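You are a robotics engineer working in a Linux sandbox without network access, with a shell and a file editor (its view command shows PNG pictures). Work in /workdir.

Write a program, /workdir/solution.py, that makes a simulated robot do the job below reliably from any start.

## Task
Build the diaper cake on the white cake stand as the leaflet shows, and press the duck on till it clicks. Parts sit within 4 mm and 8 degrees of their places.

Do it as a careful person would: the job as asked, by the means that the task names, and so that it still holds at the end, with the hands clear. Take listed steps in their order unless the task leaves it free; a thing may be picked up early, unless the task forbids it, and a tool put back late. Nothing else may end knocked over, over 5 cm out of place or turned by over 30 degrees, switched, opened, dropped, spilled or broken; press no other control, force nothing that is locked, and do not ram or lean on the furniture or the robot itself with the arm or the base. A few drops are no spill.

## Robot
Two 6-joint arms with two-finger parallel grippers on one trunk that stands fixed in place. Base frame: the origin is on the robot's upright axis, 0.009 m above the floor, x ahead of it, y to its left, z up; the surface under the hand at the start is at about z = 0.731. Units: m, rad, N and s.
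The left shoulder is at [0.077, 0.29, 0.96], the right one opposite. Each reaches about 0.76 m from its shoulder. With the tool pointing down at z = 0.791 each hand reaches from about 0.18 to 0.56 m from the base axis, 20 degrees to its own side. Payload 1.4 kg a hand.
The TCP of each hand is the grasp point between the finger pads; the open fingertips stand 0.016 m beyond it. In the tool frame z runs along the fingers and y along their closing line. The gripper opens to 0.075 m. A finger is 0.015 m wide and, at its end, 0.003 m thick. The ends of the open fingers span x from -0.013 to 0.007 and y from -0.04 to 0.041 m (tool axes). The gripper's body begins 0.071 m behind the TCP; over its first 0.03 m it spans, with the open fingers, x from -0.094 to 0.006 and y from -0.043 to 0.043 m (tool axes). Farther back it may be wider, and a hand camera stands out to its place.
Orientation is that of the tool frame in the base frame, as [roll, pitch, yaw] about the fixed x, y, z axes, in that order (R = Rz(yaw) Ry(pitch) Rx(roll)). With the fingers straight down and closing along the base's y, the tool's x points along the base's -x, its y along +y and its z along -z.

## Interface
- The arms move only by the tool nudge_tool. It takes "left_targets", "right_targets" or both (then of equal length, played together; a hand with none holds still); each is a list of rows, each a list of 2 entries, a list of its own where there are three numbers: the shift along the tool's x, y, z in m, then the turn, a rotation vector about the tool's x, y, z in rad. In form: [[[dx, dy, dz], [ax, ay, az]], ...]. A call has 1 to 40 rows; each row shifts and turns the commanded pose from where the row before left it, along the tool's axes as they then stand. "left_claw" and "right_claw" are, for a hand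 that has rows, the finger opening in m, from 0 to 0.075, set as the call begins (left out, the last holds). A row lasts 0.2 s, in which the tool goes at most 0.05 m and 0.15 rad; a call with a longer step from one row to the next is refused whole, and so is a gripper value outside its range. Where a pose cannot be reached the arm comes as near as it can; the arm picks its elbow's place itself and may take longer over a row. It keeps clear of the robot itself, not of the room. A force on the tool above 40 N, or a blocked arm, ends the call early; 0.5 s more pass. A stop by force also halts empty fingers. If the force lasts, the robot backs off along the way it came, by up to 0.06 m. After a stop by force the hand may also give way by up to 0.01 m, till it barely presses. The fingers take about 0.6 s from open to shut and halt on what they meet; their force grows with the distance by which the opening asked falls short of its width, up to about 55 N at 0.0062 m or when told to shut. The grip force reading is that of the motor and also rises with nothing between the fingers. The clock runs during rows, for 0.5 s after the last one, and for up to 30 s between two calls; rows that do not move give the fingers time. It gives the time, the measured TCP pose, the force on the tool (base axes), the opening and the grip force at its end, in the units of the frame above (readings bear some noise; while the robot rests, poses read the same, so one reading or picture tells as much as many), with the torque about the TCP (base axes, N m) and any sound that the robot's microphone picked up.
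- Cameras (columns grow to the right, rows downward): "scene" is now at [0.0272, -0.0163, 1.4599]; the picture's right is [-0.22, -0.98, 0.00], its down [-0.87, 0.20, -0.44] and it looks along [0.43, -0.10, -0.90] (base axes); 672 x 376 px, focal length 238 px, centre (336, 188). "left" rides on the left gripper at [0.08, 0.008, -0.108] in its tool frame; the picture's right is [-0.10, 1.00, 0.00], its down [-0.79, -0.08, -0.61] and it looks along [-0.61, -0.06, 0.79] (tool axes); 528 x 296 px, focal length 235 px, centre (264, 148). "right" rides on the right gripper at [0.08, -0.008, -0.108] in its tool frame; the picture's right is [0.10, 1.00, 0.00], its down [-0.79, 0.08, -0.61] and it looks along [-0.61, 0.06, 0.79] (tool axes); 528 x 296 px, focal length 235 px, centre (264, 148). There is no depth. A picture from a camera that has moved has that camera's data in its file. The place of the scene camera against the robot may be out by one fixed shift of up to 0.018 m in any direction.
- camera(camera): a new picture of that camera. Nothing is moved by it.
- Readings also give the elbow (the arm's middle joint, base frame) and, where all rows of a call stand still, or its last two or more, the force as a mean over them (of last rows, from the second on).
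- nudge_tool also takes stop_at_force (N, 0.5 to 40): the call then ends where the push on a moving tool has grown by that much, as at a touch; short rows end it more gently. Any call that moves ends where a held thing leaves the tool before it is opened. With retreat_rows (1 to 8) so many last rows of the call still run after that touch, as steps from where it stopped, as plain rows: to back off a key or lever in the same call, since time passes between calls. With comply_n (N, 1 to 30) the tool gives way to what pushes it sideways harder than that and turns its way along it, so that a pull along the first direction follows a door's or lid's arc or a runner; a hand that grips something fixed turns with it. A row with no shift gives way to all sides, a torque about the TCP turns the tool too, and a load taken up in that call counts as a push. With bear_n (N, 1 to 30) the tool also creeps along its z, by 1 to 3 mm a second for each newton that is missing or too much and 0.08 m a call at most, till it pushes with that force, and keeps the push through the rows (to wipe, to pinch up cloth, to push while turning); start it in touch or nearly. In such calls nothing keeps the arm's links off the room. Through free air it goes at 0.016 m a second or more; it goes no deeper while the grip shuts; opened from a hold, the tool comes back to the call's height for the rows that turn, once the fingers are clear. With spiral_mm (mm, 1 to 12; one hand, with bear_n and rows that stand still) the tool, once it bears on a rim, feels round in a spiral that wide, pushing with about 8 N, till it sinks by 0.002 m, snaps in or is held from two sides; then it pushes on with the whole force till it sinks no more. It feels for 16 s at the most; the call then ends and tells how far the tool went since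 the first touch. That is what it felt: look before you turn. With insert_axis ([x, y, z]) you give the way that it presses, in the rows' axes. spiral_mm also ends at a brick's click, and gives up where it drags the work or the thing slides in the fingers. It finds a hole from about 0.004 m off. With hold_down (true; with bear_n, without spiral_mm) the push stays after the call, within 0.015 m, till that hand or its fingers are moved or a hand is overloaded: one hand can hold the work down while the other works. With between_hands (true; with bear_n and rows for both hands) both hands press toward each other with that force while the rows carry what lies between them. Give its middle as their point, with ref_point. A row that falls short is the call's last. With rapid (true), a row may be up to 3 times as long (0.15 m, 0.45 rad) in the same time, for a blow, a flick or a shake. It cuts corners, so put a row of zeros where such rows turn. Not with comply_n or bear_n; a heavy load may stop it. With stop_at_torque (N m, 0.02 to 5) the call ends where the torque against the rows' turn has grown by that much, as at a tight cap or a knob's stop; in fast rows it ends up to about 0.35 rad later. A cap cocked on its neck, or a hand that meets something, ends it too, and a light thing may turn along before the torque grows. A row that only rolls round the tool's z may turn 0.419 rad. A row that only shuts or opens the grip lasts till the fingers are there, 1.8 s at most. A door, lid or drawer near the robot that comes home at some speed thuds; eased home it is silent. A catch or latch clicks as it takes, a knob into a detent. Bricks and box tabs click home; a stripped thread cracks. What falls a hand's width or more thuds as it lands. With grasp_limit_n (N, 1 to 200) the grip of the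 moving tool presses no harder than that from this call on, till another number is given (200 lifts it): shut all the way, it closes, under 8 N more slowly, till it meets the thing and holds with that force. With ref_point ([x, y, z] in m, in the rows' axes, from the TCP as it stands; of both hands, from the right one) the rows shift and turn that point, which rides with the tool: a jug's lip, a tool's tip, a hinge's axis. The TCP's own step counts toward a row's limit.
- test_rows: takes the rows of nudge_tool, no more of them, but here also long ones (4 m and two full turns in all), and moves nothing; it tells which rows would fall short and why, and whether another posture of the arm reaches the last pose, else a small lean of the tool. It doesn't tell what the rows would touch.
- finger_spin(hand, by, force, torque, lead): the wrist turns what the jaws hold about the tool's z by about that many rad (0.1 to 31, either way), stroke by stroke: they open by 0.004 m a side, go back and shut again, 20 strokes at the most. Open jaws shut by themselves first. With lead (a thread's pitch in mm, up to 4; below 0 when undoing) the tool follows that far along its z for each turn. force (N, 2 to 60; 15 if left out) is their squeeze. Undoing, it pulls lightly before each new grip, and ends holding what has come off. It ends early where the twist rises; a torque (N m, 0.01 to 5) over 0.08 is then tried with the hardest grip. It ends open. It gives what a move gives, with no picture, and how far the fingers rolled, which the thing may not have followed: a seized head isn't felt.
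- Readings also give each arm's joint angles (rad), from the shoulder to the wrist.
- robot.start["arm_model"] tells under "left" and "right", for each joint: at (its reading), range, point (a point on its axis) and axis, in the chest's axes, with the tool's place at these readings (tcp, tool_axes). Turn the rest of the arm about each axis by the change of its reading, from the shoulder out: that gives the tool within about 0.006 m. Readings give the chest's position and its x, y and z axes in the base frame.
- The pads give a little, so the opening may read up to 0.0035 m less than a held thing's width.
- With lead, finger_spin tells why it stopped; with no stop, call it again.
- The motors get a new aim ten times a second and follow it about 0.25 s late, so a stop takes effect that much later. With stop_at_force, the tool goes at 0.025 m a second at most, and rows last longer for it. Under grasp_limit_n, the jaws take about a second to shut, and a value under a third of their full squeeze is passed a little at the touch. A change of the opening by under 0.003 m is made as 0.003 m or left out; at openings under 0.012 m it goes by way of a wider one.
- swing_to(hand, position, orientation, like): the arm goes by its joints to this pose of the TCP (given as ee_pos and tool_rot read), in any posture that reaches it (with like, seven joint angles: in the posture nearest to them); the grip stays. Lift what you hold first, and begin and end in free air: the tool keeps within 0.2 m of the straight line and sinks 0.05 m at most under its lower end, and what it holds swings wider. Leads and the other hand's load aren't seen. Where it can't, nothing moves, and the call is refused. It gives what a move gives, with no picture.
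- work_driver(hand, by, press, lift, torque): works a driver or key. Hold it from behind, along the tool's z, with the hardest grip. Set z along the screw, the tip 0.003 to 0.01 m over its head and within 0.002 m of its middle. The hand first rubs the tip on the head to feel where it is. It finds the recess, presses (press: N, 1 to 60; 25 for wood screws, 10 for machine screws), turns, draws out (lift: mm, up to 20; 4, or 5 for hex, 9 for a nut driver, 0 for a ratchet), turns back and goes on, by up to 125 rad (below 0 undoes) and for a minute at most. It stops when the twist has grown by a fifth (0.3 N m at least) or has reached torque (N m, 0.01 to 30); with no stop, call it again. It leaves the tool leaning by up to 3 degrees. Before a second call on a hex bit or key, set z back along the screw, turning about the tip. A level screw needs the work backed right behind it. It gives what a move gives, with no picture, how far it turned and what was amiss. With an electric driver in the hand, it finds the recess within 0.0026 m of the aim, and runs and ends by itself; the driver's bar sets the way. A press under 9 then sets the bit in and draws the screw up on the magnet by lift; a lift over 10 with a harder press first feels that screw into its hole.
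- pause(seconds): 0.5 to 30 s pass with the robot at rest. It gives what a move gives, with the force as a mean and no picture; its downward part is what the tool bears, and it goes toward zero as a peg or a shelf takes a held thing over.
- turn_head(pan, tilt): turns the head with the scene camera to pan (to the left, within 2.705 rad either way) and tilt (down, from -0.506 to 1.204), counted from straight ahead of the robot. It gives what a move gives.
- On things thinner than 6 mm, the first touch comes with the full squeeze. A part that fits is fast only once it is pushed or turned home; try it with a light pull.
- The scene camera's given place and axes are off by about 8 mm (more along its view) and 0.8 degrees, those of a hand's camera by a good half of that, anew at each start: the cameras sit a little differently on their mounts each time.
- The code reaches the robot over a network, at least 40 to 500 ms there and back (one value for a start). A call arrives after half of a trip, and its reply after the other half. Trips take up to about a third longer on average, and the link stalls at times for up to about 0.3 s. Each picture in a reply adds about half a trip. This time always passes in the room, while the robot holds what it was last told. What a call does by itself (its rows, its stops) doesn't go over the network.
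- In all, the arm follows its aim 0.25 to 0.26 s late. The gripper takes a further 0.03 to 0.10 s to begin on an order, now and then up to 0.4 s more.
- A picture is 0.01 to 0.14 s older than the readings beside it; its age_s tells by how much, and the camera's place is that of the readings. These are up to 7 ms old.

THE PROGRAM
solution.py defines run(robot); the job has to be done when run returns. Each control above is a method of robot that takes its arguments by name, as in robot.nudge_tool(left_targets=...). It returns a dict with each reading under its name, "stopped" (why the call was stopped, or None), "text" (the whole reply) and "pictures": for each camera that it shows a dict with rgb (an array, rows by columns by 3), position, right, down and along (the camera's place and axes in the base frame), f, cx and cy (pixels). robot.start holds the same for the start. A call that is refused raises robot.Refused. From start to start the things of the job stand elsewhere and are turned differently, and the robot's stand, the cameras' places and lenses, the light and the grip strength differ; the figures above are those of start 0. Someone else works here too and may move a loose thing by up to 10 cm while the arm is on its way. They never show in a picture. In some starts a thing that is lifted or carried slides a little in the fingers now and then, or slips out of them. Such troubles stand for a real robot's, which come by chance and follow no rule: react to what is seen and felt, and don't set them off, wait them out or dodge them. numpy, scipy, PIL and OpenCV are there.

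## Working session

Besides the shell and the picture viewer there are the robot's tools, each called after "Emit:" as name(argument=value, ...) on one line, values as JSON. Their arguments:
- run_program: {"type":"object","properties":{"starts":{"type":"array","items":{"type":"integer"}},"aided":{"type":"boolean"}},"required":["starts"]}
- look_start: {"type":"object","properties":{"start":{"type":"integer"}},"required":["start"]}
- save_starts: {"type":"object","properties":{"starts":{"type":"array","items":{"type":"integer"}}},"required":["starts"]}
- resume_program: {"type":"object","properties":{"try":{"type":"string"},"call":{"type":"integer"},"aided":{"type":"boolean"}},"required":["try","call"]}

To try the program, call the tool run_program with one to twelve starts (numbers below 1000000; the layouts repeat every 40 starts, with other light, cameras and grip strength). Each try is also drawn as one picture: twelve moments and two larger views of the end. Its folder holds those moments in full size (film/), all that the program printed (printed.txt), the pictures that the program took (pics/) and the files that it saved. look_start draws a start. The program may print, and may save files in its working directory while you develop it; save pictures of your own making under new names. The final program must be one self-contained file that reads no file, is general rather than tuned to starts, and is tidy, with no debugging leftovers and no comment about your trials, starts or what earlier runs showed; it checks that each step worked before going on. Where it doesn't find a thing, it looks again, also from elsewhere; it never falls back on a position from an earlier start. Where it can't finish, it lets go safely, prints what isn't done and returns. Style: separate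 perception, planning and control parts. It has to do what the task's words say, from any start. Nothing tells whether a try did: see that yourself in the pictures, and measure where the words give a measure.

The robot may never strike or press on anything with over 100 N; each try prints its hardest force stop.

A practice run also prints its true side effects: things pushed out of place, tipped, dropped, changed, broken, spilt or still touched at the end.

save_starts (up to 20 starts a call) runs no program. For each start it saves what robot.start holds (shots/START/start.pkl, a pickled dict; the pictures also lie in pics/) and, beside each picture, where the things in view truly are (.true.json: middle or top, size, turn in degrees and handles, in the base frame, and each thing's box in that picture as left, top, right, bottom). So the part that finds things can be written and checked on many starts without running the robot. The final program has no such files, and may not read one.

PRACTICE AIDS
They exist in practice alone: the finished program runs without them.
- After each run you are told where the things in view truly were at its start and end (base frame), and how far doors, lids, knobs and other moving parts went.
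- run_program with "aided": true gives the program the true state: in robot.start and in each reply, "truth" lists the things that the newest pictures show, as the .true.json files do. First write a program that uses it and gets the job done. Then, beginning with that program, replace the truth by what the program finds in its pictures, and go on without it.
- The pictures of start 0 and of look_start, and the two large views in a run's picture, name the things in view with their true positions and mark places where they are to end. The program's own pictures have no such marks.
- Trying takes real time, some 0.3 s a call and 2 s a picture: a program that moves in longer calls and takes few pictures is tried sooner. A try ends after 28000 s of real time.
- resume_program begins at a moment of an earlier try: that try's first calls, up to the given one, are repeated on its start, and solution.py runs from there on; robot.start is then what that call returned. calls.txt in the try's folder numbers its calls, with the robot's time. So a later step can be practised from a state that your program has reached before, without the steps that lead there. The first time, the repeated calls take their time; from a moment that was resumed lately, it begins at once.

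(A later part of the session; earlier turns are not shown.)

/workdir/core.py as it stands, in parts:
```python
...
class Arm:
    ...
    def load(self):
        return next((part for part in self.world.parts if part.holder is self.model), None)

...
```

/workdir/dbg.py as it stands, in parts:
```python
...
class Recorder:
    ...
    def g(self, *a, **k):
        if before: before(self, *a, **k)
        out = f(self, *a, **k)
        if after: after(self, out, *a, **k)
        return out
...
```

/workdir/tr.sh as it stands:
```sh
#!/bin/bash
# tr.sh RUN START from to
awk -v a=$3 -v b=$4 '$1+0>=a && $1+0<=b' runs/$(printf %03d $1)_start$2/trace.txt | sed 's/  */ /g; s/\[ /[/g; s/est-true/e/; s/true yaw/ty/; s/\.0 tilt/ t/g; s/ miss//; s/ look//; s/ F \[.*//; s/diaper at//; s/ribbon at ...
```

```bash
cd /workdir && sed -n 1,330p src/p1_see.py
```

```text
# ======================================================================================
# Perception: one Kalman filter holds the errors of arms and cameras and the parts' poses.
# Each picture corrects it by how far the parts' outlines lie from where they are expected.
# ======================================================================================

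def on_table(spread, yaw=0.0):
    """Uncertainty of a pose that can only slide and turn on its support."""
    return np.array([spread, spread, 0, 0, 0, yaw])


def all_ways(spread, angle):
    return np.repeat([spread, angle], 3)


class Belief:
    """Mean and covariance of all small corrections, in slots of six numbers."""

    def __init__(self):
        self.mean, self.cov = np.zeros(0), np.zeros((0, 0))

    @property
    def state(self):
        return self.mean.copy(), self.cov.copy()

    @state.setter
    def state(self, state):
        self.mean, self.cov = state[0].copy(), state[1].copy()

    def new_slot(self, spread):
        slot = len(self.mean) + np.arange(6)
        self.mean, self.cov = np.pad(self.mean, (0, 6)), np.pad(self.cov, (0, 6))
        self.loosen([slot], spread)
        return slot

    def loosen(self, slots, spread):
        """Allows for one unknown change that all these slots share."""
        for a in slots:
            for b in slots:
                self.cov[a, b] += np.square(spread)

    def restart(self, slot, spread):
        self.mean[slot] = self.cov[slot] = self.cov[:, slot] = 0
        self.loosen([slot], spread)

    def effect(self, slot, origin, axes=np.eye(3)):
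        """The world motion (shift at the world's origin, turn) per unit of each number."""
        motion = np.zeros((6, len(self.mean)))
        motion[:3, slot[:3]] = motion[3:, slot[3:]] = axes
        motion[:3, slot[3:]] = np.cross(origin, axes.T).T
        return motion


class ArmModel:
    """Where an arm truly is, given its readings."""

    def __init__(self, belief, side):
        self.belief, self.side = belief, side
        self.nominal_shoulder = shift(.06, .3 * SIDES[side], .96 - TABLE_HEIGHT)
        self.shoulder_slot = belief.new_slot([.003, .003, .003, .015, .015, 0])
        self.offset_slot = belief.new_slot([.012, .015, .02, .03, .03, .03])
        self.slack_slot = belief.new_slot([.0015, .0007, .0007, .001, .002, .002])
        self.sag_slot = belief.new_slot([0, .006, .006, .01, .01, .01])
        self.tool_slot = belief.new_slot(all_ways(.002, .01))
        self.joints, self.gap = np.zeros(6), WIDE_OPEN
        self.slack = np.zeros(6)  # from -1 to 1: which way each joint moved last
        self.mount = None  # the hand camera in the tool frame
        self.calibrated = False
        self.setbacks = []  # joint angles at which something went wrong

    @property
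    def shoulder(self):
        return displaced(self.nominal_shoulder, self.belief.mean[self.shoulder_slot])

    @property
    def tool_error(self):
        return displaced(np.eye(4), self.belief.mean[self.tool_slot])

    @property
    def tool(self):
        return self.frames(self.joints, self.slack)[6]

    @staticmethod
    def levers(joints):
        """The lever with which the hand's weight turns each joint."""
        frames = link_frames(joints)
        axes = np.stack([frames[..., i, :3, axis] for i, axis in enumerate(JOINT_AXES)], -2)
        arm = carry(frames[..., 6, :, :], np.array([[-.025, 0, -.09]])) - frames[..., :6, :3, 3]
        return axes[..., Y] * arm[..., X] - axes[..., X] * arm[..., Y]

    def joint_errors(self, joints, slack):
        mean = self.belief.mean
        return mean[self.offset_slot] + mean[self.slack_slot] * slack + mean[self.sag_slot] * self.levers(joints)

    def frames(self, joints, slack=0.0):
        frames = self.shoulder @ link_frames(joints + self.joint_errors(joints, slack))
        frames[..., 6, :, :] = frames[..., 6, :, :] @ self.tool_error
        return frames

    def solve(self, tool, slack=0.0):
        """The readings at which the tool truly has this pose."""
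        joints = solve_joints(inverse(self.shoulder) @ tool @ inverse(self.tool_error))
        return joints - self.joint_errors(joints - self.belief.mean[self.offset_slot], slack)

    def nearest(self, tool, point):
        """This pose or, if a joint's limit forbids it, the least tilted one with the point in the same place."""
        joints, low, high = self.solve(tool), JOINT_LOW + .012, JOINT_HIGH - .012
        if (joints >= low).all() and (joints <= high).all():
            return tool

        def misfit(angles):
            pose = self.frames(angles)[6]
            return np.r_[1000 * (pose - tool)[:3] @ np.r_[point, 1], 10 * rotation_vector(inverse(tool) @ pose)]

        return self.frames(least_squares(misfit, joints.clip(low + .001, high - .001), bounds=(low, high)).x)[6]

    def effect(self):
        frames = self.frames(self.joints, self.slack)
        motion = (self.belief.effect(self.shoulder_slot, frames[0, :3, 3])
                  + self.belief.effect(self.tool_slot, frames[6, :3, 3], frames[6, :3, :3]))
        axes = frames[range(6), :3, JOINT_AXES]
        per_joint = np.c_[np.cross(frames[:6, :3, 3], axes), axes].T
        motion[:, self.offset_slot] = per_joint
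        motion[:, self.slack_slot] = per_joint * self.slack
        motion[:, self.sag_slot] = per_joint * self.levers(self.joints)
        return motion

    def pieces(self, joints=None):
        """Hand and links as groups of balls in the world."""
        frames = self.frames(self.joints, self.slack) if joints is None else self.frames(joints)
        groups = [(6, balls) for balls in hand_pieces(self.gap)] + list(LINK_BALLS.items())
        return [np.c_[carry(frames[i], balls[:, :3]), balls[:, 3]] for i, balls in groups]


class Part:
    """A part, with its pose in the world or, while held, in the holder's tool frame."""

    def __init__(self, belief, kind):
        self.belief, self.kind = belief, kind
        self.slot = belief.new_slot(np.zeros(6))
        self.anchor = self.pivot = self.holder = None
        self.seat = None  # its place in the cake, while it is there
        self.lost_at = None  # the seat at which it went missing
        self.oriented = kind not in RINGS  # a ring's yaw is known only once its bow is seen
        self.inspected = False  # whether a ring's bow has been looked for since it was set down
        self.placings = 0

    def lose(self):
        self.lost_at = self.seat or self.lost_at
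        self.anchor = self.holder = self.seat = None
        self.oriented, self.inspected = self.kind not in RINGS, False

    def put(self, pose, spread=0.0, holder=None):
        self.anchor, self.holder = pose if holder is None else inverse(holder.tool) @ pose, holder
        self.pivot = shift(*pose[:3] @ [0, 0, self.kind.height / 2, 1]) if holder is None else np.eye(4)
        self.belief.restart(self.slot, spread)

    def loosen(self, spread):
        self.belief.loosen([self.slot], spread)

    @property
    def local(self):
        return displaced(self.pivot, self.belief.mean[self.slot]) @ inverse(self.pivot) @ self.anchor

    @property
    def pose(self):
        return self.local if self.holder is None else self.holder.tool @ self.local

    @property
    def middle(self):
        return self.pose[:3] @ [0, 0, self.kind.height / 2, 1]

    @property
    def doubt(self):
        """How it can have moved unnoticed: between the pads, or on its support."""
        if self.holder:
            return np.array([.006, .0005, .006, .02, .15, .02]) if self.kind is not DUCK else all_ways(.004, .15)
        if self.seat:
            return on_table(.0007 if self.kind in PEGGED else .004, .15 * (self.kind is DUCK))
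        return on_table(.012, .15 * (self.pose[Z, Z] < .9 or self.kind is DUCK))

    def effect(self):
        if self.holder is None:
            return self.belief.effect(self.slot, self.middle)
        tool = self.holder.tool
        return self.holder.effect() + self.belief.effect(self.slot, tool[:3, 3], tool[:3, :3])


def soft_step(value):
    return 0.5 + 0.5 * np.tanh(value / 2)


def sample(image, pixels):
    pixels = pixels.astype(np.float32)
    return cv2.remap(image, pixels[..., 0], pixels[..., 1], cv2.INTER_LINEAR, borderMode=cv2.BORDER_REPLICATE)


def classify(rgb, balance):
    """How much each pixel looks like wood, white, blue, yellow and orange. A picture that shows much
    of the table renews its camera's colour balance."""
    red, green, blue = cv2.split(cv2.GaussianBlur(rgb, (0, 0), .7))
    warmth, tint = (red - blue) / (red + blue + 10), (green - red) / (green + red + 10)
    table = (abs(warmth - .24) < .12) & (tint < -.05) & (abs(warmth + 2 * tint - .04) < .1) & (red > 70)
    if table.mean() > .15:
        balance[:] = .225 - np.median(warmth[table]), -.095 - np.median(tint[table])
    warmth, tint = warmth + balance[0], tint + balance[1]
    warm = soft_step((warmth - tint - .18) / .025)
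    cold = soft_step((tint - warmth - .2) / .03) * soft_step((blue - 55) / 6)
    yellow = warm * soft_step((warmth + 2 * tint - .17) / .015)
    orange = (warm - yellow) * soft_step((-.2 - tint) / .012)
    white = (1 - warm) * (1 - cold) * soft_step((green - 70) / 8)
    return np.dstack([warm - yellow - orange, white, cold, yellow, orange]).astype(np.float32)


class View:
    """A picture, its camera and how much each pixel looks like each of the parts' colours."""

    def __init__(self, picture, name, balance, room=None):
        self.name, self.rgb, self.room = name, picture['rgb'].astype(np.float32), room
        self.size = np.array(self.rgb.shape[1::-1])
        self.focal, self.centre = picture['f'], np.array([picture['cx'] - .5, picture['cy'] - .5])
        axes = Rotation.from_matrix(np.transpose([picture['right'], picture['down'], picture['along']]))
        self.pose = self.told_pose = shift(z=-TABLE_HEIGHT) @ make_pose(picture['position'], axes)
        self.colours = classify(self.rgb, balance)
        self.hidden = np.zeros(self.rgb.shape[:2], np.uint8)
        self.support = {}  # by part: how many edges were expected, and the share that was there

    @property
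    def eye(self):
        return self.pose[:3, 3]

    def depth(self, points):
        return (points - self.eye) @ self.pose[:3, Z]

    def project(self, points):
        local = (points - self.eye) @ self.pose[:3, :3]
        return self.focal * local[..., :2] / np.maximum(local[..., 2:], 1e-3) + self.centre

    def rays(self, pixels):
        return np.c_[(pixels - self.centre) / self.focal, np.ones(len(pixels))] @ self.pose[:3, :3].T

    def index(self, pixels):
        whole = np.clip(np.rint(pixels), 0, self.size - 1).astype(int)
        return whole[..., 1], whole[..., 0]

    def shows(self, pixels):
        return self.hidden[self.index(pixels)] == 0

    def hide(self, pieces):
        """Marks the border, and what the convex groups of balls cover, as not to be used."""
        self.hidden[:] = 1
        self.hidden[4:-4, 4:-4] = 0
        for balls in pieces:
            balls = balls[self.depth(balls[:, :3]) > balls[:, 3] + .01]
            if len(balls):
                sight = balls[:, :3] - self.eye
                across = np.cross(sight[:, None], circle(1, 0, round_angles(12)) @ self.pose[:3, :3].T)
                rims = balls[:, None, :3] + across * (balls[:, 3:] / length(across))[..., None]
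                pixels = np.clip(self.project(rims.reshape(-1, 3)), -9000, 9000).astype(np.int32)
                cv2.fillConvexPoly(self.hidden, cv2.convexHull(pixels), 1)
        self.hidden = cv2.dilate(self.hidden, np.ones((5, 5), np.uint8))


def cast_rays(eye, rays, shapes):
    """Depth and colour of the first of the shapes (kind, pose) that each ray meets."""
    depth, colours = np.full(len(rays), 9.0), np.full(len(rays), WOOD)
    unit = rays / length(rays)[:, None]

    def meet(chosen, entry, met, colour):
        met = met & (entry > 0) & (entry < depth[chosen])
        depth[chosen[met]], colours[chosen[met]] = entry[met], colour

    for kind, pose in shapes:
        middle = pose[:3, 3] + pose[:3, Z] * kind.height / 2 - eye
        chosen = np.flatnonzero(middle @ middle - (unit @ middle) ** 2 < (kind.size + .002) ** 2)
        start, way = (eye - pose[:3, 3]) @ pose[:3, :3], rays[chosen] @ pose[:3, :3] + 1e-12
        flat = way[:, X] ** 2 + way[:, Y] ** 2
        closest = -(way[:, :2] @ start[:2]) / flat
        miss = start[:2] @ start[:2] - closest ** 2 * flat
        for inner, outer, bottom, top, colour in kind.tubes:
            bore, half = np.sqrt(np.maximum(np.square([[inner], [outer]]) - miss, 0) / flat)
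            ends = (np.array([[bottom], [top]]) - start[Z]) / way[:, Z]
            entry = np.maximum(closest - half, ends.min(0))
            entry = np.where(abs(entry - closest) < bore, closest + bore, entry)
            meet(chosen, entry, entry < np.minimum(closest + half, ends.max(0)), colour)
        for frame, half, colour in kind.eggs:
            origin, along = (start - frame[:3, 3]) @ frame[:3, :3] / half, way @ frame[:3, :3] / half
            a, b = np.sum(along ** 2, 1), along @ origin
            root = b * b - a * (origin @ origin - 1)
            meet(chosen, (-b - np.sqrt(abs(root))) / a, root > 0, colour)
    return depth, colours


def outline(kind, eye, spacing):
    """Points and tangents, in the part's frame, of its rims and of its contours from the eye."""
    points, tangents = [], []
    for inner, outer, bottom, top, _ in kind.tubes:
        if np.hypot(outer - inner, top - bottom) < 1.6 * spacing:
            continue
        for radius, z in grid([inner, outer] if inner else [outer], [bottom, top]):
            angles = round_angles(int(2 * np.pi * radius / spacing) + 6)
            points.append(circle(radius, z, angles))
            tangents.append(circle(1, 0, angles + np.pi / 2))
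        if length(eye[:2]) > outer:
            heights = np.linspace(bottom, top, int((top - bottom) / spacing) + 3)[1:-1]
            for sign in (1, -1):
                points.append(circle(outer, heights, heading(eye) + sign * np.arccos(outer / length(eye[:2]))))
                tangents.append(np.tile([0, 0, 1.], (len(heights), 1)))
    for frame, half, _ in kind.eggs:
        toward = (eye - frame[:3, 3]) @ frame[:3, :3] / half
        far = max(length(toward), 1.01)
        plane = np.linalg.svd(toward[None])[2][[1, 2, 0]]
        angles = round_angles(int(2 * np.pi * half.max() / spacing) + 6)
        points.append(carry(frame, (circle(np.sqrt(1 - far ** -2), 0, angles) @ plane + toward / far ** 2) * half))
        tangents.append((circle(1, 0, angles + np.pi / 2) @ plane * half / half.max()) @ frame[:3, :3].T)
    return np.vstack(points), np.vstack(tangents)


class Edges:
    """The edges that a view should show of the shapes, and where it does show them."""

    def __init__(self, view, shapes):
        points, tangents, owner = [], [], []
        for i, (kind, pose) in enumerate(shapes):
            eye = (view.eye - pose[:3, 3]) @ pose[:3, :3]
            spacing = np.clip(3 * length(eye - [0, 0, kind.height / 2]) / view.focal, .002, .006)
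            local, along = outline(kind, eye, spacing)
            points.append(carry(pose, local))
            tangents.append(along @ pose[:3, :3].T)
```

```bash
cd /workdir && sed -n 330,543p src/p1_see.py; ./tr.sh 20 34 0 101 | grep -v glide | cut -c1-150
```

```text
            tangents.append(along @ pose[:3, :3].T)
            owner.append(np.full(len(local), i))
        points, tangents, owner = np.vstack(points), np.vstack(tangents), np.concatenate(owner)
        pixels, depth = view.project(points), view.depth(points)
        along = view.project(points + 1e-4 * tangents) - pixels
        normals = along[:, ::-1] * [1, -1] / (length(along)[:, None] + 1e-12)
        keep = np.flatnonzero((depth > .03) & view.shows(pixels))
        beside = pixels[keep, None] + np.array([[-1.8], [-.08], [.08], [1.8]]) * normals[keep, None]
        rays = view.rays(beside.reshape(-1, 2))
        met, colours = cast_rays(view.eye, rays, shapes)
        colours[(colours == WOOD) & ~view.room.shows_table(view.eye, rays)] = WHITE
        met, colours = met.reshape(-1, 4), colours.reshape(-1, 4)
        clean = (colours[:, 0] == colours[:, 1]) & (colours[:, 2] == colours[:, 3]) & (colours != VAGUE).all(1)
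        met, colours = met[:, 1:3], colours[:, 1:3]
        clean &= (abs(met.min(1) - depth[keep]) < .005) & ((colours[:, 0] != colours[:, 1]) | (np.ptp(met, axis=1) > .015))
        keep, colours = keep[clean], np.where(colours == TAN, WOOD, colours)[clean]
        self.view, self.owner, self.points, self.depth = view, owner[keep], points[keep], depth[keep]
        self.pixels, self.normals, self.colours = pixels[keep], normals[keep], colours
        self.front = met[clean].argmin(1)
        self.bold = colours[:, 0] != colours[:, 1]
        # Seen aslant, a rounded rim lies inside the sharp one.
        facing = self.gradient()[:, :3] / length(self.gradient()[:, :3])[:, None]
        slant = np.arcsin(abs(np.sum(facing * np.array([pose[:3, Z] for _, pose in shapes])[self.owner], 1)).clip(0, 1))
        inset = np.array([kind.rounding for kind, _ in shapes])[self.owner] * (np.sin(slant) + np.cos(slant) - 1)
        self.points += facing * (inset * (2 * self.front - 1) * (np.ptp(met[clean], axis=1) > .015))[:, None]
        self.pixels = view.project(self.points)

    def across(self, image, offsets):
        return sample(image, self.pixels[:, None] + offsets[..., None] * self.normals[:, None])

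    def find(self, reach):
        """How far along its normal each edge is seen, in pixels, and whether it is seen at all."""
        rows, widest = np.arange(len(self.pixels)), np.ceil(np.max(reach))
        offsets = np.arange(-widest - 2.5, widest + 2.6, .5)

        def sides(profile, lags):
            return [sum(profile[:, 5 + sign * k:len(offsets) - 5 + sign * k] for k in lags) / len(lags)
                    for sign in (-1, 1)]

        before, after = sides(self.across(self.view.colours, offsets), (2, 3, 4, 5))
        first, second = self.colours.T
        change = ((before - after)[rows, :, first] + (after - before)[rows, :, second]) / 2
        own = np.where(self.front[:, None] == 0, before[rows, :, first], after[rows, :, second])
        step = length(np.subtract(*sides(self.across(self.view.rgb, offsets), (1, 2, 3))))
        score = change + .5 * own * step / (step + 30) * np.where(self.bold, .4, 1)[:, None]
        relative = offsets[5:-5] / np.reshape(reach, (-1, 1))
        best = np.where(abs(relative) <= 1, score * (1 - .3 * relative ** 2), -1).argmax(1)
        found, fine = offsets[5:-5][best], np.arange(-3, 3.1, .25)
        between = (fine[1:] + fine[:-1]) / 2
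        for _ in range(2):
            profile = self.across(self.view.rgb, found[:, None] + fine)
            contrast = profile[:, -9:-4].mean(1) - profile[:, 4:9].mean(1)
            slope = np.maximum(np.einsum('nkc,nc->nk', np.diff(profile, axis=1), contrast), 0)
            weight = slope ** 2 * np.exp(-(between / 2) ** 4)
            found = found + weight @ between / (weight.sum(1) + 1e-9)
        return found, score[rows, best] > np.where(self.bold, .25, .19)

    def filled(self):
        """Whether the part's own colour is seen just inside each edge."""
        rows = np.arange(len(self.pixels))
        inside = self.across(self.view.colours, 3 * (2.0 * self.front[:, None] - 1))[:, 0]
        return inside[rows, self.colours[rows, self.front]] > .5

    def gradient(self):
        """Pixels that each edge moves along its normal per unit of world motion of its part."""
        view = self.view
        slant = np.sum(self.normals * (self.pixels - view.centre), 1) / view.focal
        pull = (view.focal / self.depth)[:, None] * np.c_[self.normals, -slant] @ view.pose[:3, :3].T
        return np.c_[pull, np.cross(self.points, pull)]


def fit_outlines(belief, view, camera, parts, limit):
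    """Corrects the belief by one view. camera() gives the camera's pose and its effect matrix.
    Returns, for each part, how many of its edges were expected and the share that was there."""
    prior, spread = belief.mean.copy(), belief.cov
    roughness = np.array([part.kind.roughness for part in parts])
    for narrowing in (1, .7, .45, .25, .12, .05, 0):
        view.pose, camera_effect = camera()
        edges = Edges(view, [(part.kind, part.pose) for part in parts])
        if len(edges.owner) < 5:
            belief.mean = prior
            return {part: (0, 0.0) for part in parts}
        gradient, slopes = edges.gradient(), np.zeros((len(edges.owner), len(prior)))
        for i in np.unique(edges.owner):
            slopes[edges.owner == i] = gradient[edges.owner == i] @ (parts[i].effect() - camera_effect)
        noise = np.hypot(.3, roughness[edges.owner] * view.focal / edges.depth)
        doubt = narrowing * np.minimum(3 * np.sqrt(abs(np.sum(slopes @ spread * slopes, 1))), limit)
        offsets, seen = edges.find(np.maximum(doubt, 1.5 + 1.5 * noise))
        crowd = 1 + np.bincount(edges.owner, seen)[edges.owner] / 25
        trust = seen * np.where(edges.bold, 1, .5 / (1 + (doubt / 4) ** 2)) / (crowd * (noise ** 2 + (doubt / 8) ** 2))
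        before, left = belief.mean, offsets
        for softness in (2, 1.4, 1, 1):
            weight = trust / (1 + (left / (softness * np.maximum(2 * noise, .4 * doubt))) ** 2) ** 2
            weighted = slopes.T * weight
            cov = np.linalg.solve(np.eye(len(prior)) + spread @ (weighted @ slopes), spread)
            belief.mean = prior + cov @ (weighted @ (offsets + slopes @ (before - prior)))
            left = offsets - slopes @ (belief.mean - before)
        if doubt.max() < 2.5:
            break
    belief.cov, view.pose = (cov + cov.T) / 2, camera()[0]
    there = seen & (abs(left) < .6 + 2 * noise)
    blended = ~there & edges.filled() & (edges.colours.max(1) == WHITE)  # the backdrop may be pale, too
    worth = np.where(edges.bold, np.where(blended, .3, 1), .5)
    expected, matched = (np.bincount(edges.owner, counts, len(parts)) for counts in (worth, worth * there))
    return {part: (int(n), hits / max(n, 1)) for part, n, hits in zip(parts, expected, matched)}


def borne_out(support, parts):
    """How many edges of these parts were expected, and the share of them that was there."""
    edges, shares = np.reshape([support.get(part, (0, 0)) for part in parts], (-1, 2)).T
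    return edges.sum(), edges @ shares / max(edges.sum(), 1)


def presence(view, shape, shapes):
    """The share of the shape that is in sight, its whole area in pixels, and the shares of what is
    in sight that have its colours and that are bare wood."""
    kind, pose = shape
    middle = pose[:3] @ [0, 0, kind.height / 2, 1]
    if view.depth(middle) < .05:
        return 0.0, 0.0, 0.0, 0.0
    steps, step = np.linspace(*np.array([-1.3, 1.3]) * kind.size * view.focal / view.depth(middle), 41, retstep=True)
    pixels = view.project(middle) + grid(steps, steps)
    depth, colours = cast_rays(view.eye, view.rays(pixels), [shape])
    coloured = np.isin(colours, (WHITE, BLUE, YELLOW))
    in_sight = coloured & view.shows(pixels) & (depth <= cast_rays(view.eye, view.rays(pixels), shapes)[0])
    if not in_sight.any():
        return 0.0, 0.0, 0.0, 0.0
    row, column = view.index(pixels[in_sight])
    return (in_sight.sum() / coloured.sum(), coloured.sum() * step ** 2,
            view.colours[row, column, colours[in_sight]].mean(), view.colours[row, column, WOOD].mean())


BOW_TURNS = round_angles(360)


def bow_evidence(view, shape, shapes):
    """For each turn of a ring, the blue pixels less the others where its bow would stand out from it."""
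    kind, pose = shape
    width, height = view.size
    depth, colours = (a.reshape(width, height).T
                      for a in cast_rays(view.eye, view.rays(grid(range(width), range(height))), shapes))
    gain = view.colours @ [-1, -1, 1, -1, -1] * (view.hidden == 0) * ~ndimage.binary_dilation(colours == BLUE)
    half_width, proud, middle, half_height = BOW_SIZES[kind]
    out, along, up = grid(np.linspace(-.0004, proud, 5), np.linspace(-1, 1, 61), np.linspace(-1, 1, 15)).T
    wings = np.c_[kind.tubes[-1][1] + out, half_width * along, middle + up * (.004 + (half_height - .004) * abs(along))]
    points = carry(pose @ turn(Z, BOW_TURNS + BOW), wings)
    row, column = view.index(view.project(points))
    pixels = np.sort(np.where(view.depth(points) < depth[row, column], row * width + column, 0))
    return ndimage.gaussian_filter1d(np.sum(gain.ravel()[pixels[:, 1:]] * (np.diff(pixels) > 0), 1), 1.5, mode='wrap')


def best_motion(view, shapes, motions):
    """The number of the rigid motion of the shapes that best lays their outlines on the picture."""
    edges = Edges(view, shapes)
    pixels, normals, (first, second) = edges.pixels[edges.bold], edges.normals[edges.bold], edges.colours[edges.bold].T
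    rays = view.rays(np.r_[pixels - 3 * normals, pixels + 3 * normals])
    points = view.eye + rays * np.tile(edges.depth[edges.bold], 2)[:, None]
    right, wrong = np.r_[first, second], np.r_[second, first]
    scores = []
    for motion in motions:
        row, column = view.index(view.project(carry(motion, points)))
        scores.append(np.sum((view.colours[row, column, right] - view.colours[row, column, wrong])
                             * (view.hidden[row, column] == 0)))
    return np.argmax(scores)


def rough_turn(view, shapes):
    """The turn of the camera that best lays the outlines on the picture."""
    turns = grid(np.arange(-.15, .151, .015), np.arange(-.15, .151, .015), np.arange(-.1, .11, .05)) @ view.pose[:3, :3].T
    return turns[best_motion(view, shapes, (view.pose @ inverse(displaced(view.pose, [0, 0, 0, *each])) for each in turns))]


FINGER_CONTOUR = np.array([[6.5, 23.3, -55.3], [7.5, 19.5, -46], [7.2, 6.2, -14], [7.1, 1.6, 13],
                           [4.5, .2, 16], [-9, 0, 13.4], [-57.3, 2.3, -43.8]]) / 1000


def finger_contour(gap):
    """Points and tangents of the fingers' contour as the hand's own camera sees it."""
    points, tangents = [], []
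    for sign in (1, -1):
        corners = (FINGER_CONTOUR + [0, gap / 2, 0]) * [1, sign, 1]
        for start, end, count in zip(corners, corners[1:], (6, 14, 6, 1, 3, 10)[:6 if gap > .03 else 4]):
            points.append(start + (.05 + .9 * (np.arange(count)[:, None] + .5) / count) * (end - start))
            tangents.append(np.tile(sign * (end - start), (count, 1)))
    return np.vstack(points), np.vstack(tangents)


def fit_mount(told, shots):
    """The hand camera's true pose in the tool frame, from (view, finger gap) pairs."""
    scale, step = all_ways(.0035, .005), np.zeros(6)
    contours = [finger_contour(gap) for _, gap in shots]

    def project(view, points, at):
        view.pose = displaced(told, at * scale)
        return view.project(points)

    for reach in (24, 14, 8, 5, 3):
        matches = []
        for (view, _), (points, tangents) in zip(shots, contours):
            pixels = project(view, points, step)
            along = project(view, points + 1e-3 * tangents, step) - pixels
            normals = along[:, ::-1] * [-1, 1] / length(along)[:, None]
            offsets = np.arange(-reach - 2, reach + 2.1, .25)
            grey = sample(view.rgb.mean(2), pixels[:, None] + offsets[:, None] * normals[:, None])
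            rise = np.maximum(grey[:, 12:-4] - grey[:, 4:-12], 0) * soft_step((85 - grey[:, :-16]) / 10)
            weight = rise ** 2 * (abs(np.arange(rise.shape[1]) - rise.argmax(1)[:, None]) < 8)
            found = pixels + normals * (weight @ offsets[8:-8] / (weight.sum(1) + 1e-9))[:, None]
            matches.append((view, points, found, normals * (rise.max(1) > 15)[:, None]))

        def misfit(at):
            return np.concatenate([np.sum((project(v, p, at) - f) * n, 1) / .4 for v, p, f, n in matches] + [at])

        step = least_squares(misfit, step, loss='soft_l1', f_scale=max(1, reach / 3)).x
    return displaced(told, step * scale)
11 scene all 0 0.00 
13 left all 642 0.99 
15 left all 430 0.99 
18 right all 380 0.52 
20 right all 442 0.62 
23 right all 406 0.59 
23 right all 0 0.00 
25 right all 294 0.45 
29 left all 411 0.95 
29 BOW True  [60.7 273.9 22.9] yaw 77 tilt 0.0 e [4.7 0.3 -0.1] ty 78 t 0
29 PICK right ribbon band [545. 103. 23.] pitch 42 q [0.7 1. 1.3 0.1 0.2 0.3] t=273 cpu=47
32 scene all 707 0.92 part 120 1.00  [60.2 274.1 22.9] yaw 77 tilt 0.0 e [4.1 0.4 -0.1] ty 78 t 0
33 right all 218 0.71 part 218 0.71  [60.3 273.8 22.9] yaw 77 tilt 0.0 e [4.3 0.1 -0.1] ty 78 t 0
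35 settle [0.6 -0.7 -0.3]
36 settle [-0.6 -0.4 0.9]
37 grip (0, 25) 0.0031 24.4
39 right all 189 0.86 part 189 0.86  [54.5 270.5 43.1] yaw 80 tilt 0.9 e [4.5 1. 1.1] ty 81 t 1
39 PLACE cake [0. 0. 16.] yaw 70
42 scene all 588 0.95 part 146 0.93  [-3. 1.8 249.8] yaw 71 tilt 1.4 e [1.9 -0.2 1.8] ty 72 t 1
43 right all 213 0.75 part 206 0.77  [-3. 1.7 249.8] yaw 71 tilt 1.3 e [1.8 -0.2 1.8] ty 72 t 1
44 left all 750 0.96 part 127 0.91  [-2.7 1.3 248.7] yaw 70 tilt 1.4 e [2.1 -0.6 0.7] ty 72 t 1
46 right all 443 0.60 part 164 0.84  [-2.9 -2.3 54.3] yaw 70 tilt 1.4 e [-1.1 -0.3 -0.7] ty 69 t 3
47 left all 557 0.97 part 202 0.97  [-2.2 -2.1 54.1] yaw 69 tilt 1.7 e [-0.4 -0.2 -0.9] ty 69 t 3
52 settle [-0.4 -0.6 -0.2]
56 right all 438 0.60 part 156 0.85  [0.2 -0.3 41.3] yaw 70 tilt 0.3 e [0. -0.3 -0.7] ty 70 t 1
57 left all 519 0.97 part 182 0.98  [0.6 -0.4 41.7] yaw 70 tilt 0.5 e [0.4 -0.4 -0.3] ty 70 t 1
58 grip (np.float64(0.029),) 0.029 0.1
61 right all 479 0.33 part 169 0.54  [0.4 0.7 38.8] yaw 70 tilt 0.0 e [0.2 0.7 -0.2] ty 70 t 0
62 left all 648 0.97 part 182 0.98  [0.2 0.7 38.8] yaw 70 tilt 0.0 e [-0. 0.6 -0.2] ty 70 t 0
62 RELEASED misfit 0.17  [0.2 0.7 38.8] yaw 70 tilt 0.0 e [-0. 0.6 -0.2] ty 70 t 0
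65 right all 534 0.44 part 127 0.64  [0.2 0.6 38.8] yaw 70 tilt 0.0 e [-0. 0.6 -0.2] ty 70 t 0
67 right all 371 0.36 part 51 0.62  [0.2 0.6 38.8] yaw 70 tilt 0.0 e [-0. 0.6 -0.2] ty 70 t 0
69 right all 527 0.37 part 131 0.42  [0.1 0.6 38.8] yaw 70 tilt 0.0 e [-0. 0.6 -0.2] ty 70 t 0
71 right all 487 0.37 part 57 0.66  [0.2 0.6 38.8] yaw 70 tilt 0.0 e [-0. 0.6 -0.2] ty 70 t 0
73 right all 519 0.42 part 128 0.59  [0.2 0.6 38.8] yaw 70 tilt 0.0 e [-0. 0.6 -0.2] ty 70 t 0
75 right all 413 0.35 part 57 0.61  [0.2 0.6 38.8] yaw 70 tilt 0.0 e [-0. 0.6 -0.2] ty 70 t 0
78 right all 423 0.43 part 45 0.49  [0.5 -0.1 38.8] yaw 70 tilt 0.0 e [0.3 -0.1 -0.2] ty 70 t 0
78 BOW True  [0.5 -0.1 38.8] yaw 70 tilt 0.0 e [0.3 -0.1 -0.2] ty 70 t 0
78 PICK right diaper roll [337. -3. 42.] pitch 15 q [0.9 0.5 1.8 0.5 0. 0.1] t=372 cpu=56
80 scene all 404 0.98 part 16 1.00  [-145.5 167.3 42.2] yaw 4 tilt 0.0 e [2.5 2.3 0.2] ty 58 t 0
81 right all 247 0.34 part 69 0.09  [-145.7 167.4 42.2] yaw 4 tilt 0.0 e [2.3 2.4 0.2] ty 58 t 0
81 FAILED the diaper roll is no longer where it was
83 scene all 895 0.98 
83 scene all 0 0.00 
83 PICK right diaper roll [338. -4. 42.] pitch 15 q [0.9 0.5 1.8 0.5 0. 0.1] t=387 cpu=60
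85 scene all 405 0.98 part 16 1.00  [-145.6 167.7 42.2] yaw 5 tilt 0.0 e [2.4 2.7 0.2] ty 58 t 0
86 right all 228 0.32 part 65 0.06  [-145.5 167.7 42.2] yaw 5 tilt 0.0 e [2.5 2.7 0.2] ty 58 t 0
86 FAILED the diaper roll is no longer where it was
88 scene all 893 0.98 
88 scene all 0 0.00 
88 PICK right diaper roll [338. -4. 42.] pitch 15 q [0.9 0.5 1.8 0.5 0. 0.1] t=399 cpu=64
90 scene all 404 0.98 part 16 1.00  [-145.5 167.7 42.2] yaw 5 tilt 0.0 e [2.5 2.7 0.2] ty 58 t 0
91 right all 199 0.44 part 35 0.48  [-121.9 133.3 42.2] yaw 5 tilt 0.0 e [26.1 -31.7 0.2] ty 58 t 0
92 settle [-2.2 0.7 -0.2]
93 FAILED the fingers did not get round the diaper roll
95 scene all 922 0.95 part 27 0.00  [-121.9 133.3 42.2] yaw 5 tilt 0.0 e [26.1 -31.7 0.2] ty 58 t 0
95 GONE [('diaper roll', [0.36, -0.04, 0.04], [1.0, 471.63, 0.1, 0.9])]
95 scene all 0 0.00 
95 PICK right diaper roll [263. -80. 42.] pitch 15 q [0.9 0.2 2.3 0.4 0.1 0.4] t=416 cpu=68
97 scene all 512 0.99 part 14 1.00  [-220.5 91.5 42.2] yaw -15 tilt 0.0 e [0.5 2.5 0.2] ty 18 t 0
98 right all 397 0.48 part 51 0.58  [-241.8 128.7 42.2] yaw -15 tilt 0.0 e [-20.8 39.7 0.2] ty 18 t 0
100 settle [0.7 1.9 0.5]
101 FAILED the fingers did not get round the diaper roll
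```

```bash
cd /workdir && python ov.py 20 34 2 1.4 18 20 && ./tr.sh 20 16 0 91 | grep -v "glide\|settle" | cut -c1-130 | head -30; for d in runs/019_* runs/020_*; do echo -n "$d "; grep look $d/trace.txt | sed -n 2,5p | awk '{printf "%s %s %s | ", $3,$5,$6}'; echo; done
```

```text
11 scene all 0 0.00 
13 left all 587 0.94 
15 left all 513 0.95 
18 right all 737 0.98 
20 right all 385 0.97 
23 right all 351 0.97 
23 right all 0 0.00 
26 left all 462 0.99 
28 left all 641 0.96 
28 BOW True  [-84.8 208.6 22.9] yaw -152 tilt 0.0 e [-6.2 -0.7 -0.1] ty -153 t 0
28 PICK left ribbon band [434. 282. 23.] pitch 30 q [-0.2 0.9 1.4 0.9 -0.5 -1.7] t=252 cpu=42
30 scene all 667 0.97 part 68 0.95  [-85.3 208.6 22.9] yaw -152 tilt 0.0 e [-6.7 -0.7 -0.1] ty -153 t 0
31 left all 371 1.00 part 288 1.00  [-84. 208.9 22.9] yaw -152 tilt 0.0 e [-5.3 -0.4 -0.1] ty -153 t 0
39 grip (0, 25) 0.0028 25.2
41 left all 325 0.99 part 303 0.99  [-82.4 208.1 49.3] yaw -151 tilt 0.7 e [-4.8 -1.3 0.3] ty -152 t 1
41 PLACE cake [0. 0. 16.] yaw 53
45 scene all 452 0.96 part 36 1.00  [-0.2 4. 257.3] yaw 54 tilt 0.3 e [0.2 -0.8 2.3] ty 52 t 1
46 left all 329 0.97 part 215 0.99  [-1.4 5. 255.4] yaw 54 tilt 1.0 e [-1.1 0.1 0.4] ty 52 t 1
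47 right all 563 0.99 part 0 0.00  [-1.6 4.9 255.3] yaw 54 tilt 0.9 e [-1.2 0. 0.3] ty 52 t 1
49 left all 562 0.94 part 226 0.92  [1.1 1.6 57.3] yaw 53 tilt 0.7 e [-0.5 -0.3 0.3] ty 51 t 1
50 right all 643 0.96 part 158 0.90  [1.1 1.7 57.4] yaw 53 tilt 0.7 e [-0.5 -0.2 0.4] ty 51 t 1
60 left all 498 0.94 part 171 0.99  [-0.5 -0.1 39.6] yaw 53 tilt 0.1 e [-0.1 0. -0.4] ty 52 t 0
61 right all 614 0.97 part 137 0.95  [-0.5 -0. 39.7] yaw 53 tilt 0.1 e [-0.1 0.1 -0.3] ty 52 t 0
62 grip (np.float64(0.029),) 0.0288 0.1
65 left all 668 0.97 part 153 0.94  [-0.7 -0.5 38.9] yaw 53 tilt 0.0 e [-0.3 -0.3 -0.1] ty 51 t 0
66 right all 664 0.97 part 179 0.95  [-0.7 -0.6 38.9] yaw 53 tilt 0.0 e [-0.4 -0.5 -0.1] ty 51 t 0
66 RELEASED misfit 0.24  [-0.7 -0.6 38.9] yaw 53 tilt 0.0 e [-0.4 -0.5 -0.1] ty 51 t 0
69 right all 541 0.96 part 98 0.98  [-0.7 -0.4 38.9] yaw 53 tilt 0.0 e [-0.4 -0.3 -0.1] ty 51 t 0
74 left all 635 0.95 part 55 0.71  [-2.1 -3.8 38.9] yaw 53 tilt 0.0 e [-1.8 -3.7 -0.1] ty 51 t 0
76 left all 733 0.95 part 184 0.98  [-0.9 -0.5 38.9] yaw 53 tilt 0.0 e [-0.6 -0.3 -0.1] ty 51 t 0
runs/019_start1 left 676 0.98 | left 379 0.95 | right 576 0.93 | right 371 0.94 | 
runs/019_start16 left 599 0.92 | left 505 0.92 | right 743 0.96 | right 352 0.97 | 
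runs/019_start2 left 530 0.93 | left 373 0.96 | right 661 0.94 | right 368 0.91 | 
runs/019_start21 left 703 0.97 | left 447 0.96 | right 819 0.94 | right 447 0.93 | 
runs/019_start24 left 792 0.96 | left 516 0.95 | right 608 0.98 | right 264 0.91 | 
runs/019_start25 left 830 0.98 | left 691 0.95 | right 782 0.96 | right 268 0.93 | 
runs/019_start4 left 599 0.97 | left 441 0.93 | right 721 0.97 | right 493 0.96 | 
runs/019_start5 left 775 0.97 | left 448 0.95 | right 516 0.96 | right 282 0.90 | 
runs/020_start1 left 639 0.98 | left 375 0.98 | right 568 0.96 | right 365 0.96 | 
runs/020_start10 left 525 0.97 | left 421 0.97 | right 561 0.97 | right 293 0.95 | 
runs/020_start11 left 588 0.98 | left 364 0.97 | right 753 0.96 | right 418 0.95 | 
runs/020_start16 left 587 0.94 | left 513 0.95 | right 737 0.98 | right 385 0.97 | 
runs/020_start21 left 695 0.98 | left 451 0.99 | right 793 0.97 | right 425 0.95 | 
runs/020_start22 left 783 0.98 | left 455 0.97 | right 689 0.98 | right 426 0.93 | 
runs/020_start25 left 752 0.99 | left 658 0.97 | right 776 0.98 | right 271 0.96 | 
runs/020_start27 left 662 0.99 | left 487 0.99 | right 619 0.96 | right 298 0.96 | 
runs/020_start3 left 638 0.97 | left 540 0.99 | right 721 0.98 | right 432 0.98 | 
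runs/020_start34 left 642 0.99 | left 430 0.99 | right 380 0.52 | right 442 0.62 | 
runs/020_start4 left 575 0.99 | left 410 0.97 | right 675 0.98 | right 499 0.98 | 
runs/020_start6 left 603 0.96 | left 415 0.97 | right 771 0.98 | right 566 0.96 | 
```

View /workdir/v/a.png

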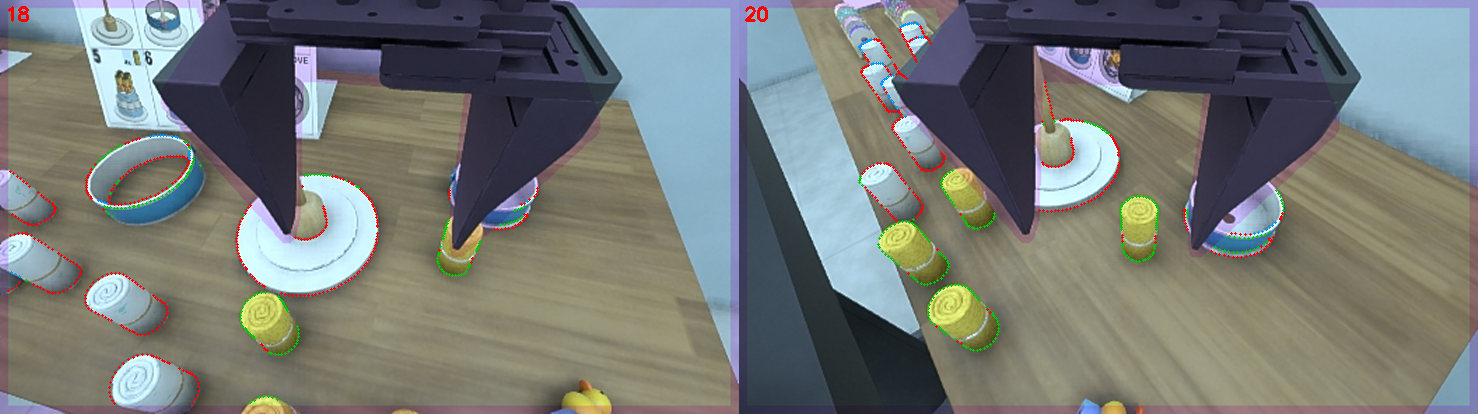

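```bash
cd /workdir && cat > t_col2.py <<'E'
from tools import *
import glob
rows=[]
for d in sorted(glob.glob('shots/*'),key=lambda d:int(d.split('/')[1])):
    st=pickle.load(open(d+'/start.pkl','rb'))
    for name,p in st['pictures'].items():
        rgb=cv2.GaussianBlur(p['rgb'].astype(np.float32),(0,0),.7);r,g,b=cv2.split(rgb)
        w,t=(r-b)/(r+b+10),(g-r)/(g+r+10)
        m=(r>60)&(w>.03)&(t<0)&(w<.45)
        H,xe,ye=np.histogram2d(w[m],t[m],[np.arange(0,.5,.01),np.arange(-.25,0.01,.005)]);H=ndimage.gaussian_filter(H,1.5)
        i,j=np.unravel_index(H.argmax(),H.shape)
        table = (abs(w - .24) < .12) & (t < -.05) & (abs(w + 2 * t - .04) < .1) & (r > 70)
        near=(abs(w-xe[i])<.06)&(abs(t-ye[j])<.03)
        rows.append((int(d.split('/')[1]),name,round(xe[i],2),round(ye[j],3),round(table.mean(),2),round(near.mean(),2),np.median(r[near]).round(),np.median(g[near]).round()))
A=np.array([r[2:] for r in rows],float);print(len(rows));print(np.percentile(A,[0,2,10,50,90,98,100],axis=0).round(3).tolist())
for r in rows:
    if r[4]<.75*r[5] or r[4]<.17: print(*r)
E
python t_col2.py; ./tr.sh 20 16 76 100 | grep -v "glide\|settle" | cut -c1-130; grep -c "" runs/020_start16/trace.txt
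```

```text
120
[[0.03, -0.145, 0.0, 0.11, 103.0, 80.0], [0.04, -0.125, 0.12, 0.124, 115.9, 94.38], [0.059, -0.115, 0.159, 0.15, 130.0, 105.0], [0.23, -0.1, 0.345, 0.41, 150.0, 123.0], [0.26, -0.02, 0.52, 0.651, 180.1, 161.1], [0.286, -0.005, 0.556, 0.746, 206.92, 188.86], [0.31, -0.005, 0.58, 0.77, 221.0, 221.0]]
0 scene 0.24 -0.1 0.16 0.15 156.0 126.0
1 right 0.04 -0.02 0.23 0.71 159.0 152.0
2 scene 0.24 -0.105 0.13 0.12 130.0 105.0
5 right 0.05 -0.02 0.28 0.66 165.0 161.0
8 scene 0.21 -0.085 0.12 0.11 137.0 115.0
8 right 0.15 -0.045 0.08 0.52 149.0 136.0
9 scene 0.25 -0.11 0.16 0.14 140.0 112.0
11 scene 0.04 -0.005 0.14 0.67 185.0 187.0
13 scene 0.22 -0.105 0.15 0.15 119.0 95.0
14 scene 0.04 -0.015 0.2 0.72 221.0 221.0
16 scene 0.2 -0.08 0.16 0.15 140.0 119.0
16 right 0.17 -0.07 0.12 0.12 154.0 134.0
17 scene 0.04 -0.015 0.21 0.76 183.0 182.0
18 scene 0.25 -0.11 0.15 0.14 157.0 125.0
19 scene 0.07 -0.04 0.28 0.68 162.0 152.0
21 scene 0.04 -0.005 0.19 0.65 173.0 176.0
21 right 0.05 -0.005 0.17 0.77 138.0 140.0
23 scene 0.04 -0.02 0.19 0.69 181.0 177.0
24 scene 0.25 -0.11 0.15 0.14 147.0 118.0
26 scene 0.03 -0.01 0.21 0.72 173.0 174.0
27 right 0.06 -0.015 0.18 0.75 213.0 207.0
28 scene 0.04 -0.005 0.23 0.74 181.0 184.0
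29 scene 0.04 -0.025 0.22 0.73 187.0 183.0
30 scene 0.25 -0.11 0.15 0.14 141.0 113.0
30 left 0.04 -0.005 0.36 0.6 140.0 139.0
34 right 0.1 -0.02 0.0 0.55 137.0 132.0
37 scene 0.23 -0.1 0.14 0.13 119.0 97.0
38 scene 0.26 -0.12 0.16 0.15 103.0 80.0
39 scene 0.24 -0.1 0.14 0.13 124.0 101.0
76 left all 733 0.95 part 184 0.98  [-0.9 -0.5 38.9] yaw 53 tilt 0.0 e [-0.6 -0.3 -0.1] ty 51 t 0
79 right all 506 0.98 part 99 0.95  [-0.8 -0.3 38.9] yaw 53 tilt 0.0 e [-0.4 -0.2 -0.1] ty 51 t 0
83 left all 687 0.97 part 49 0.94  [0.8 -0.6 31. ] yaw 53 tilt 6.4 e [1.2 -0.4 -8. ] ty 51 t 0
87 right all 573 0.93 part 140 0.79  [-3.9 9.9 32.5] yaw 52 tilt 2.2 e [-3.5 10. -6.5] ty 51 t 0
91 left all 671 0.95 part 52 0.71  [-2.9 2.5 32.6] yaw 52 tilt 2.2 e [-2.6 2.6 -6.4] ty 51 t 0
91 BOW True  [-2.9 2.5 32.6] yaw 52 tilt 2.2 e [-2.6 2.6 -6.4] ty 51 t 0
91 PICK left ribbon band [518. 79. 33.] pitch 30 q [-0.4 0.7 1.7 0.2 -0.1 -0.2] t=380 cpu=46
93 scene all 670 0.96 part 102 0.97  [-0.1 2.3 34.1] yaw 51 tilt 1.8 e [0.3 2.4 -4.9] ty 51 t 0
94 left all 601 0.97 part 231 0.99  [0. -0.6 38.1] yaw 48 tilt 0.5 e [0.4 -0.5 -0.9] ty 51 t 0
98 grip (0, 25) 0.0032 24.6
100 left all 327 0.97 part 276 0.98  [-3.1 1.2 252.8] yaw 47 tilt 0.3 e [0.2 0.4 0.8] ty 51 t 0
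100 PLACE cake [0. 0. 16.] yaw 53
570
```

```bash
cd /workdir && python ov.py 20 16 2 1.4 74 83 87 91
```

```text
(no output)
```

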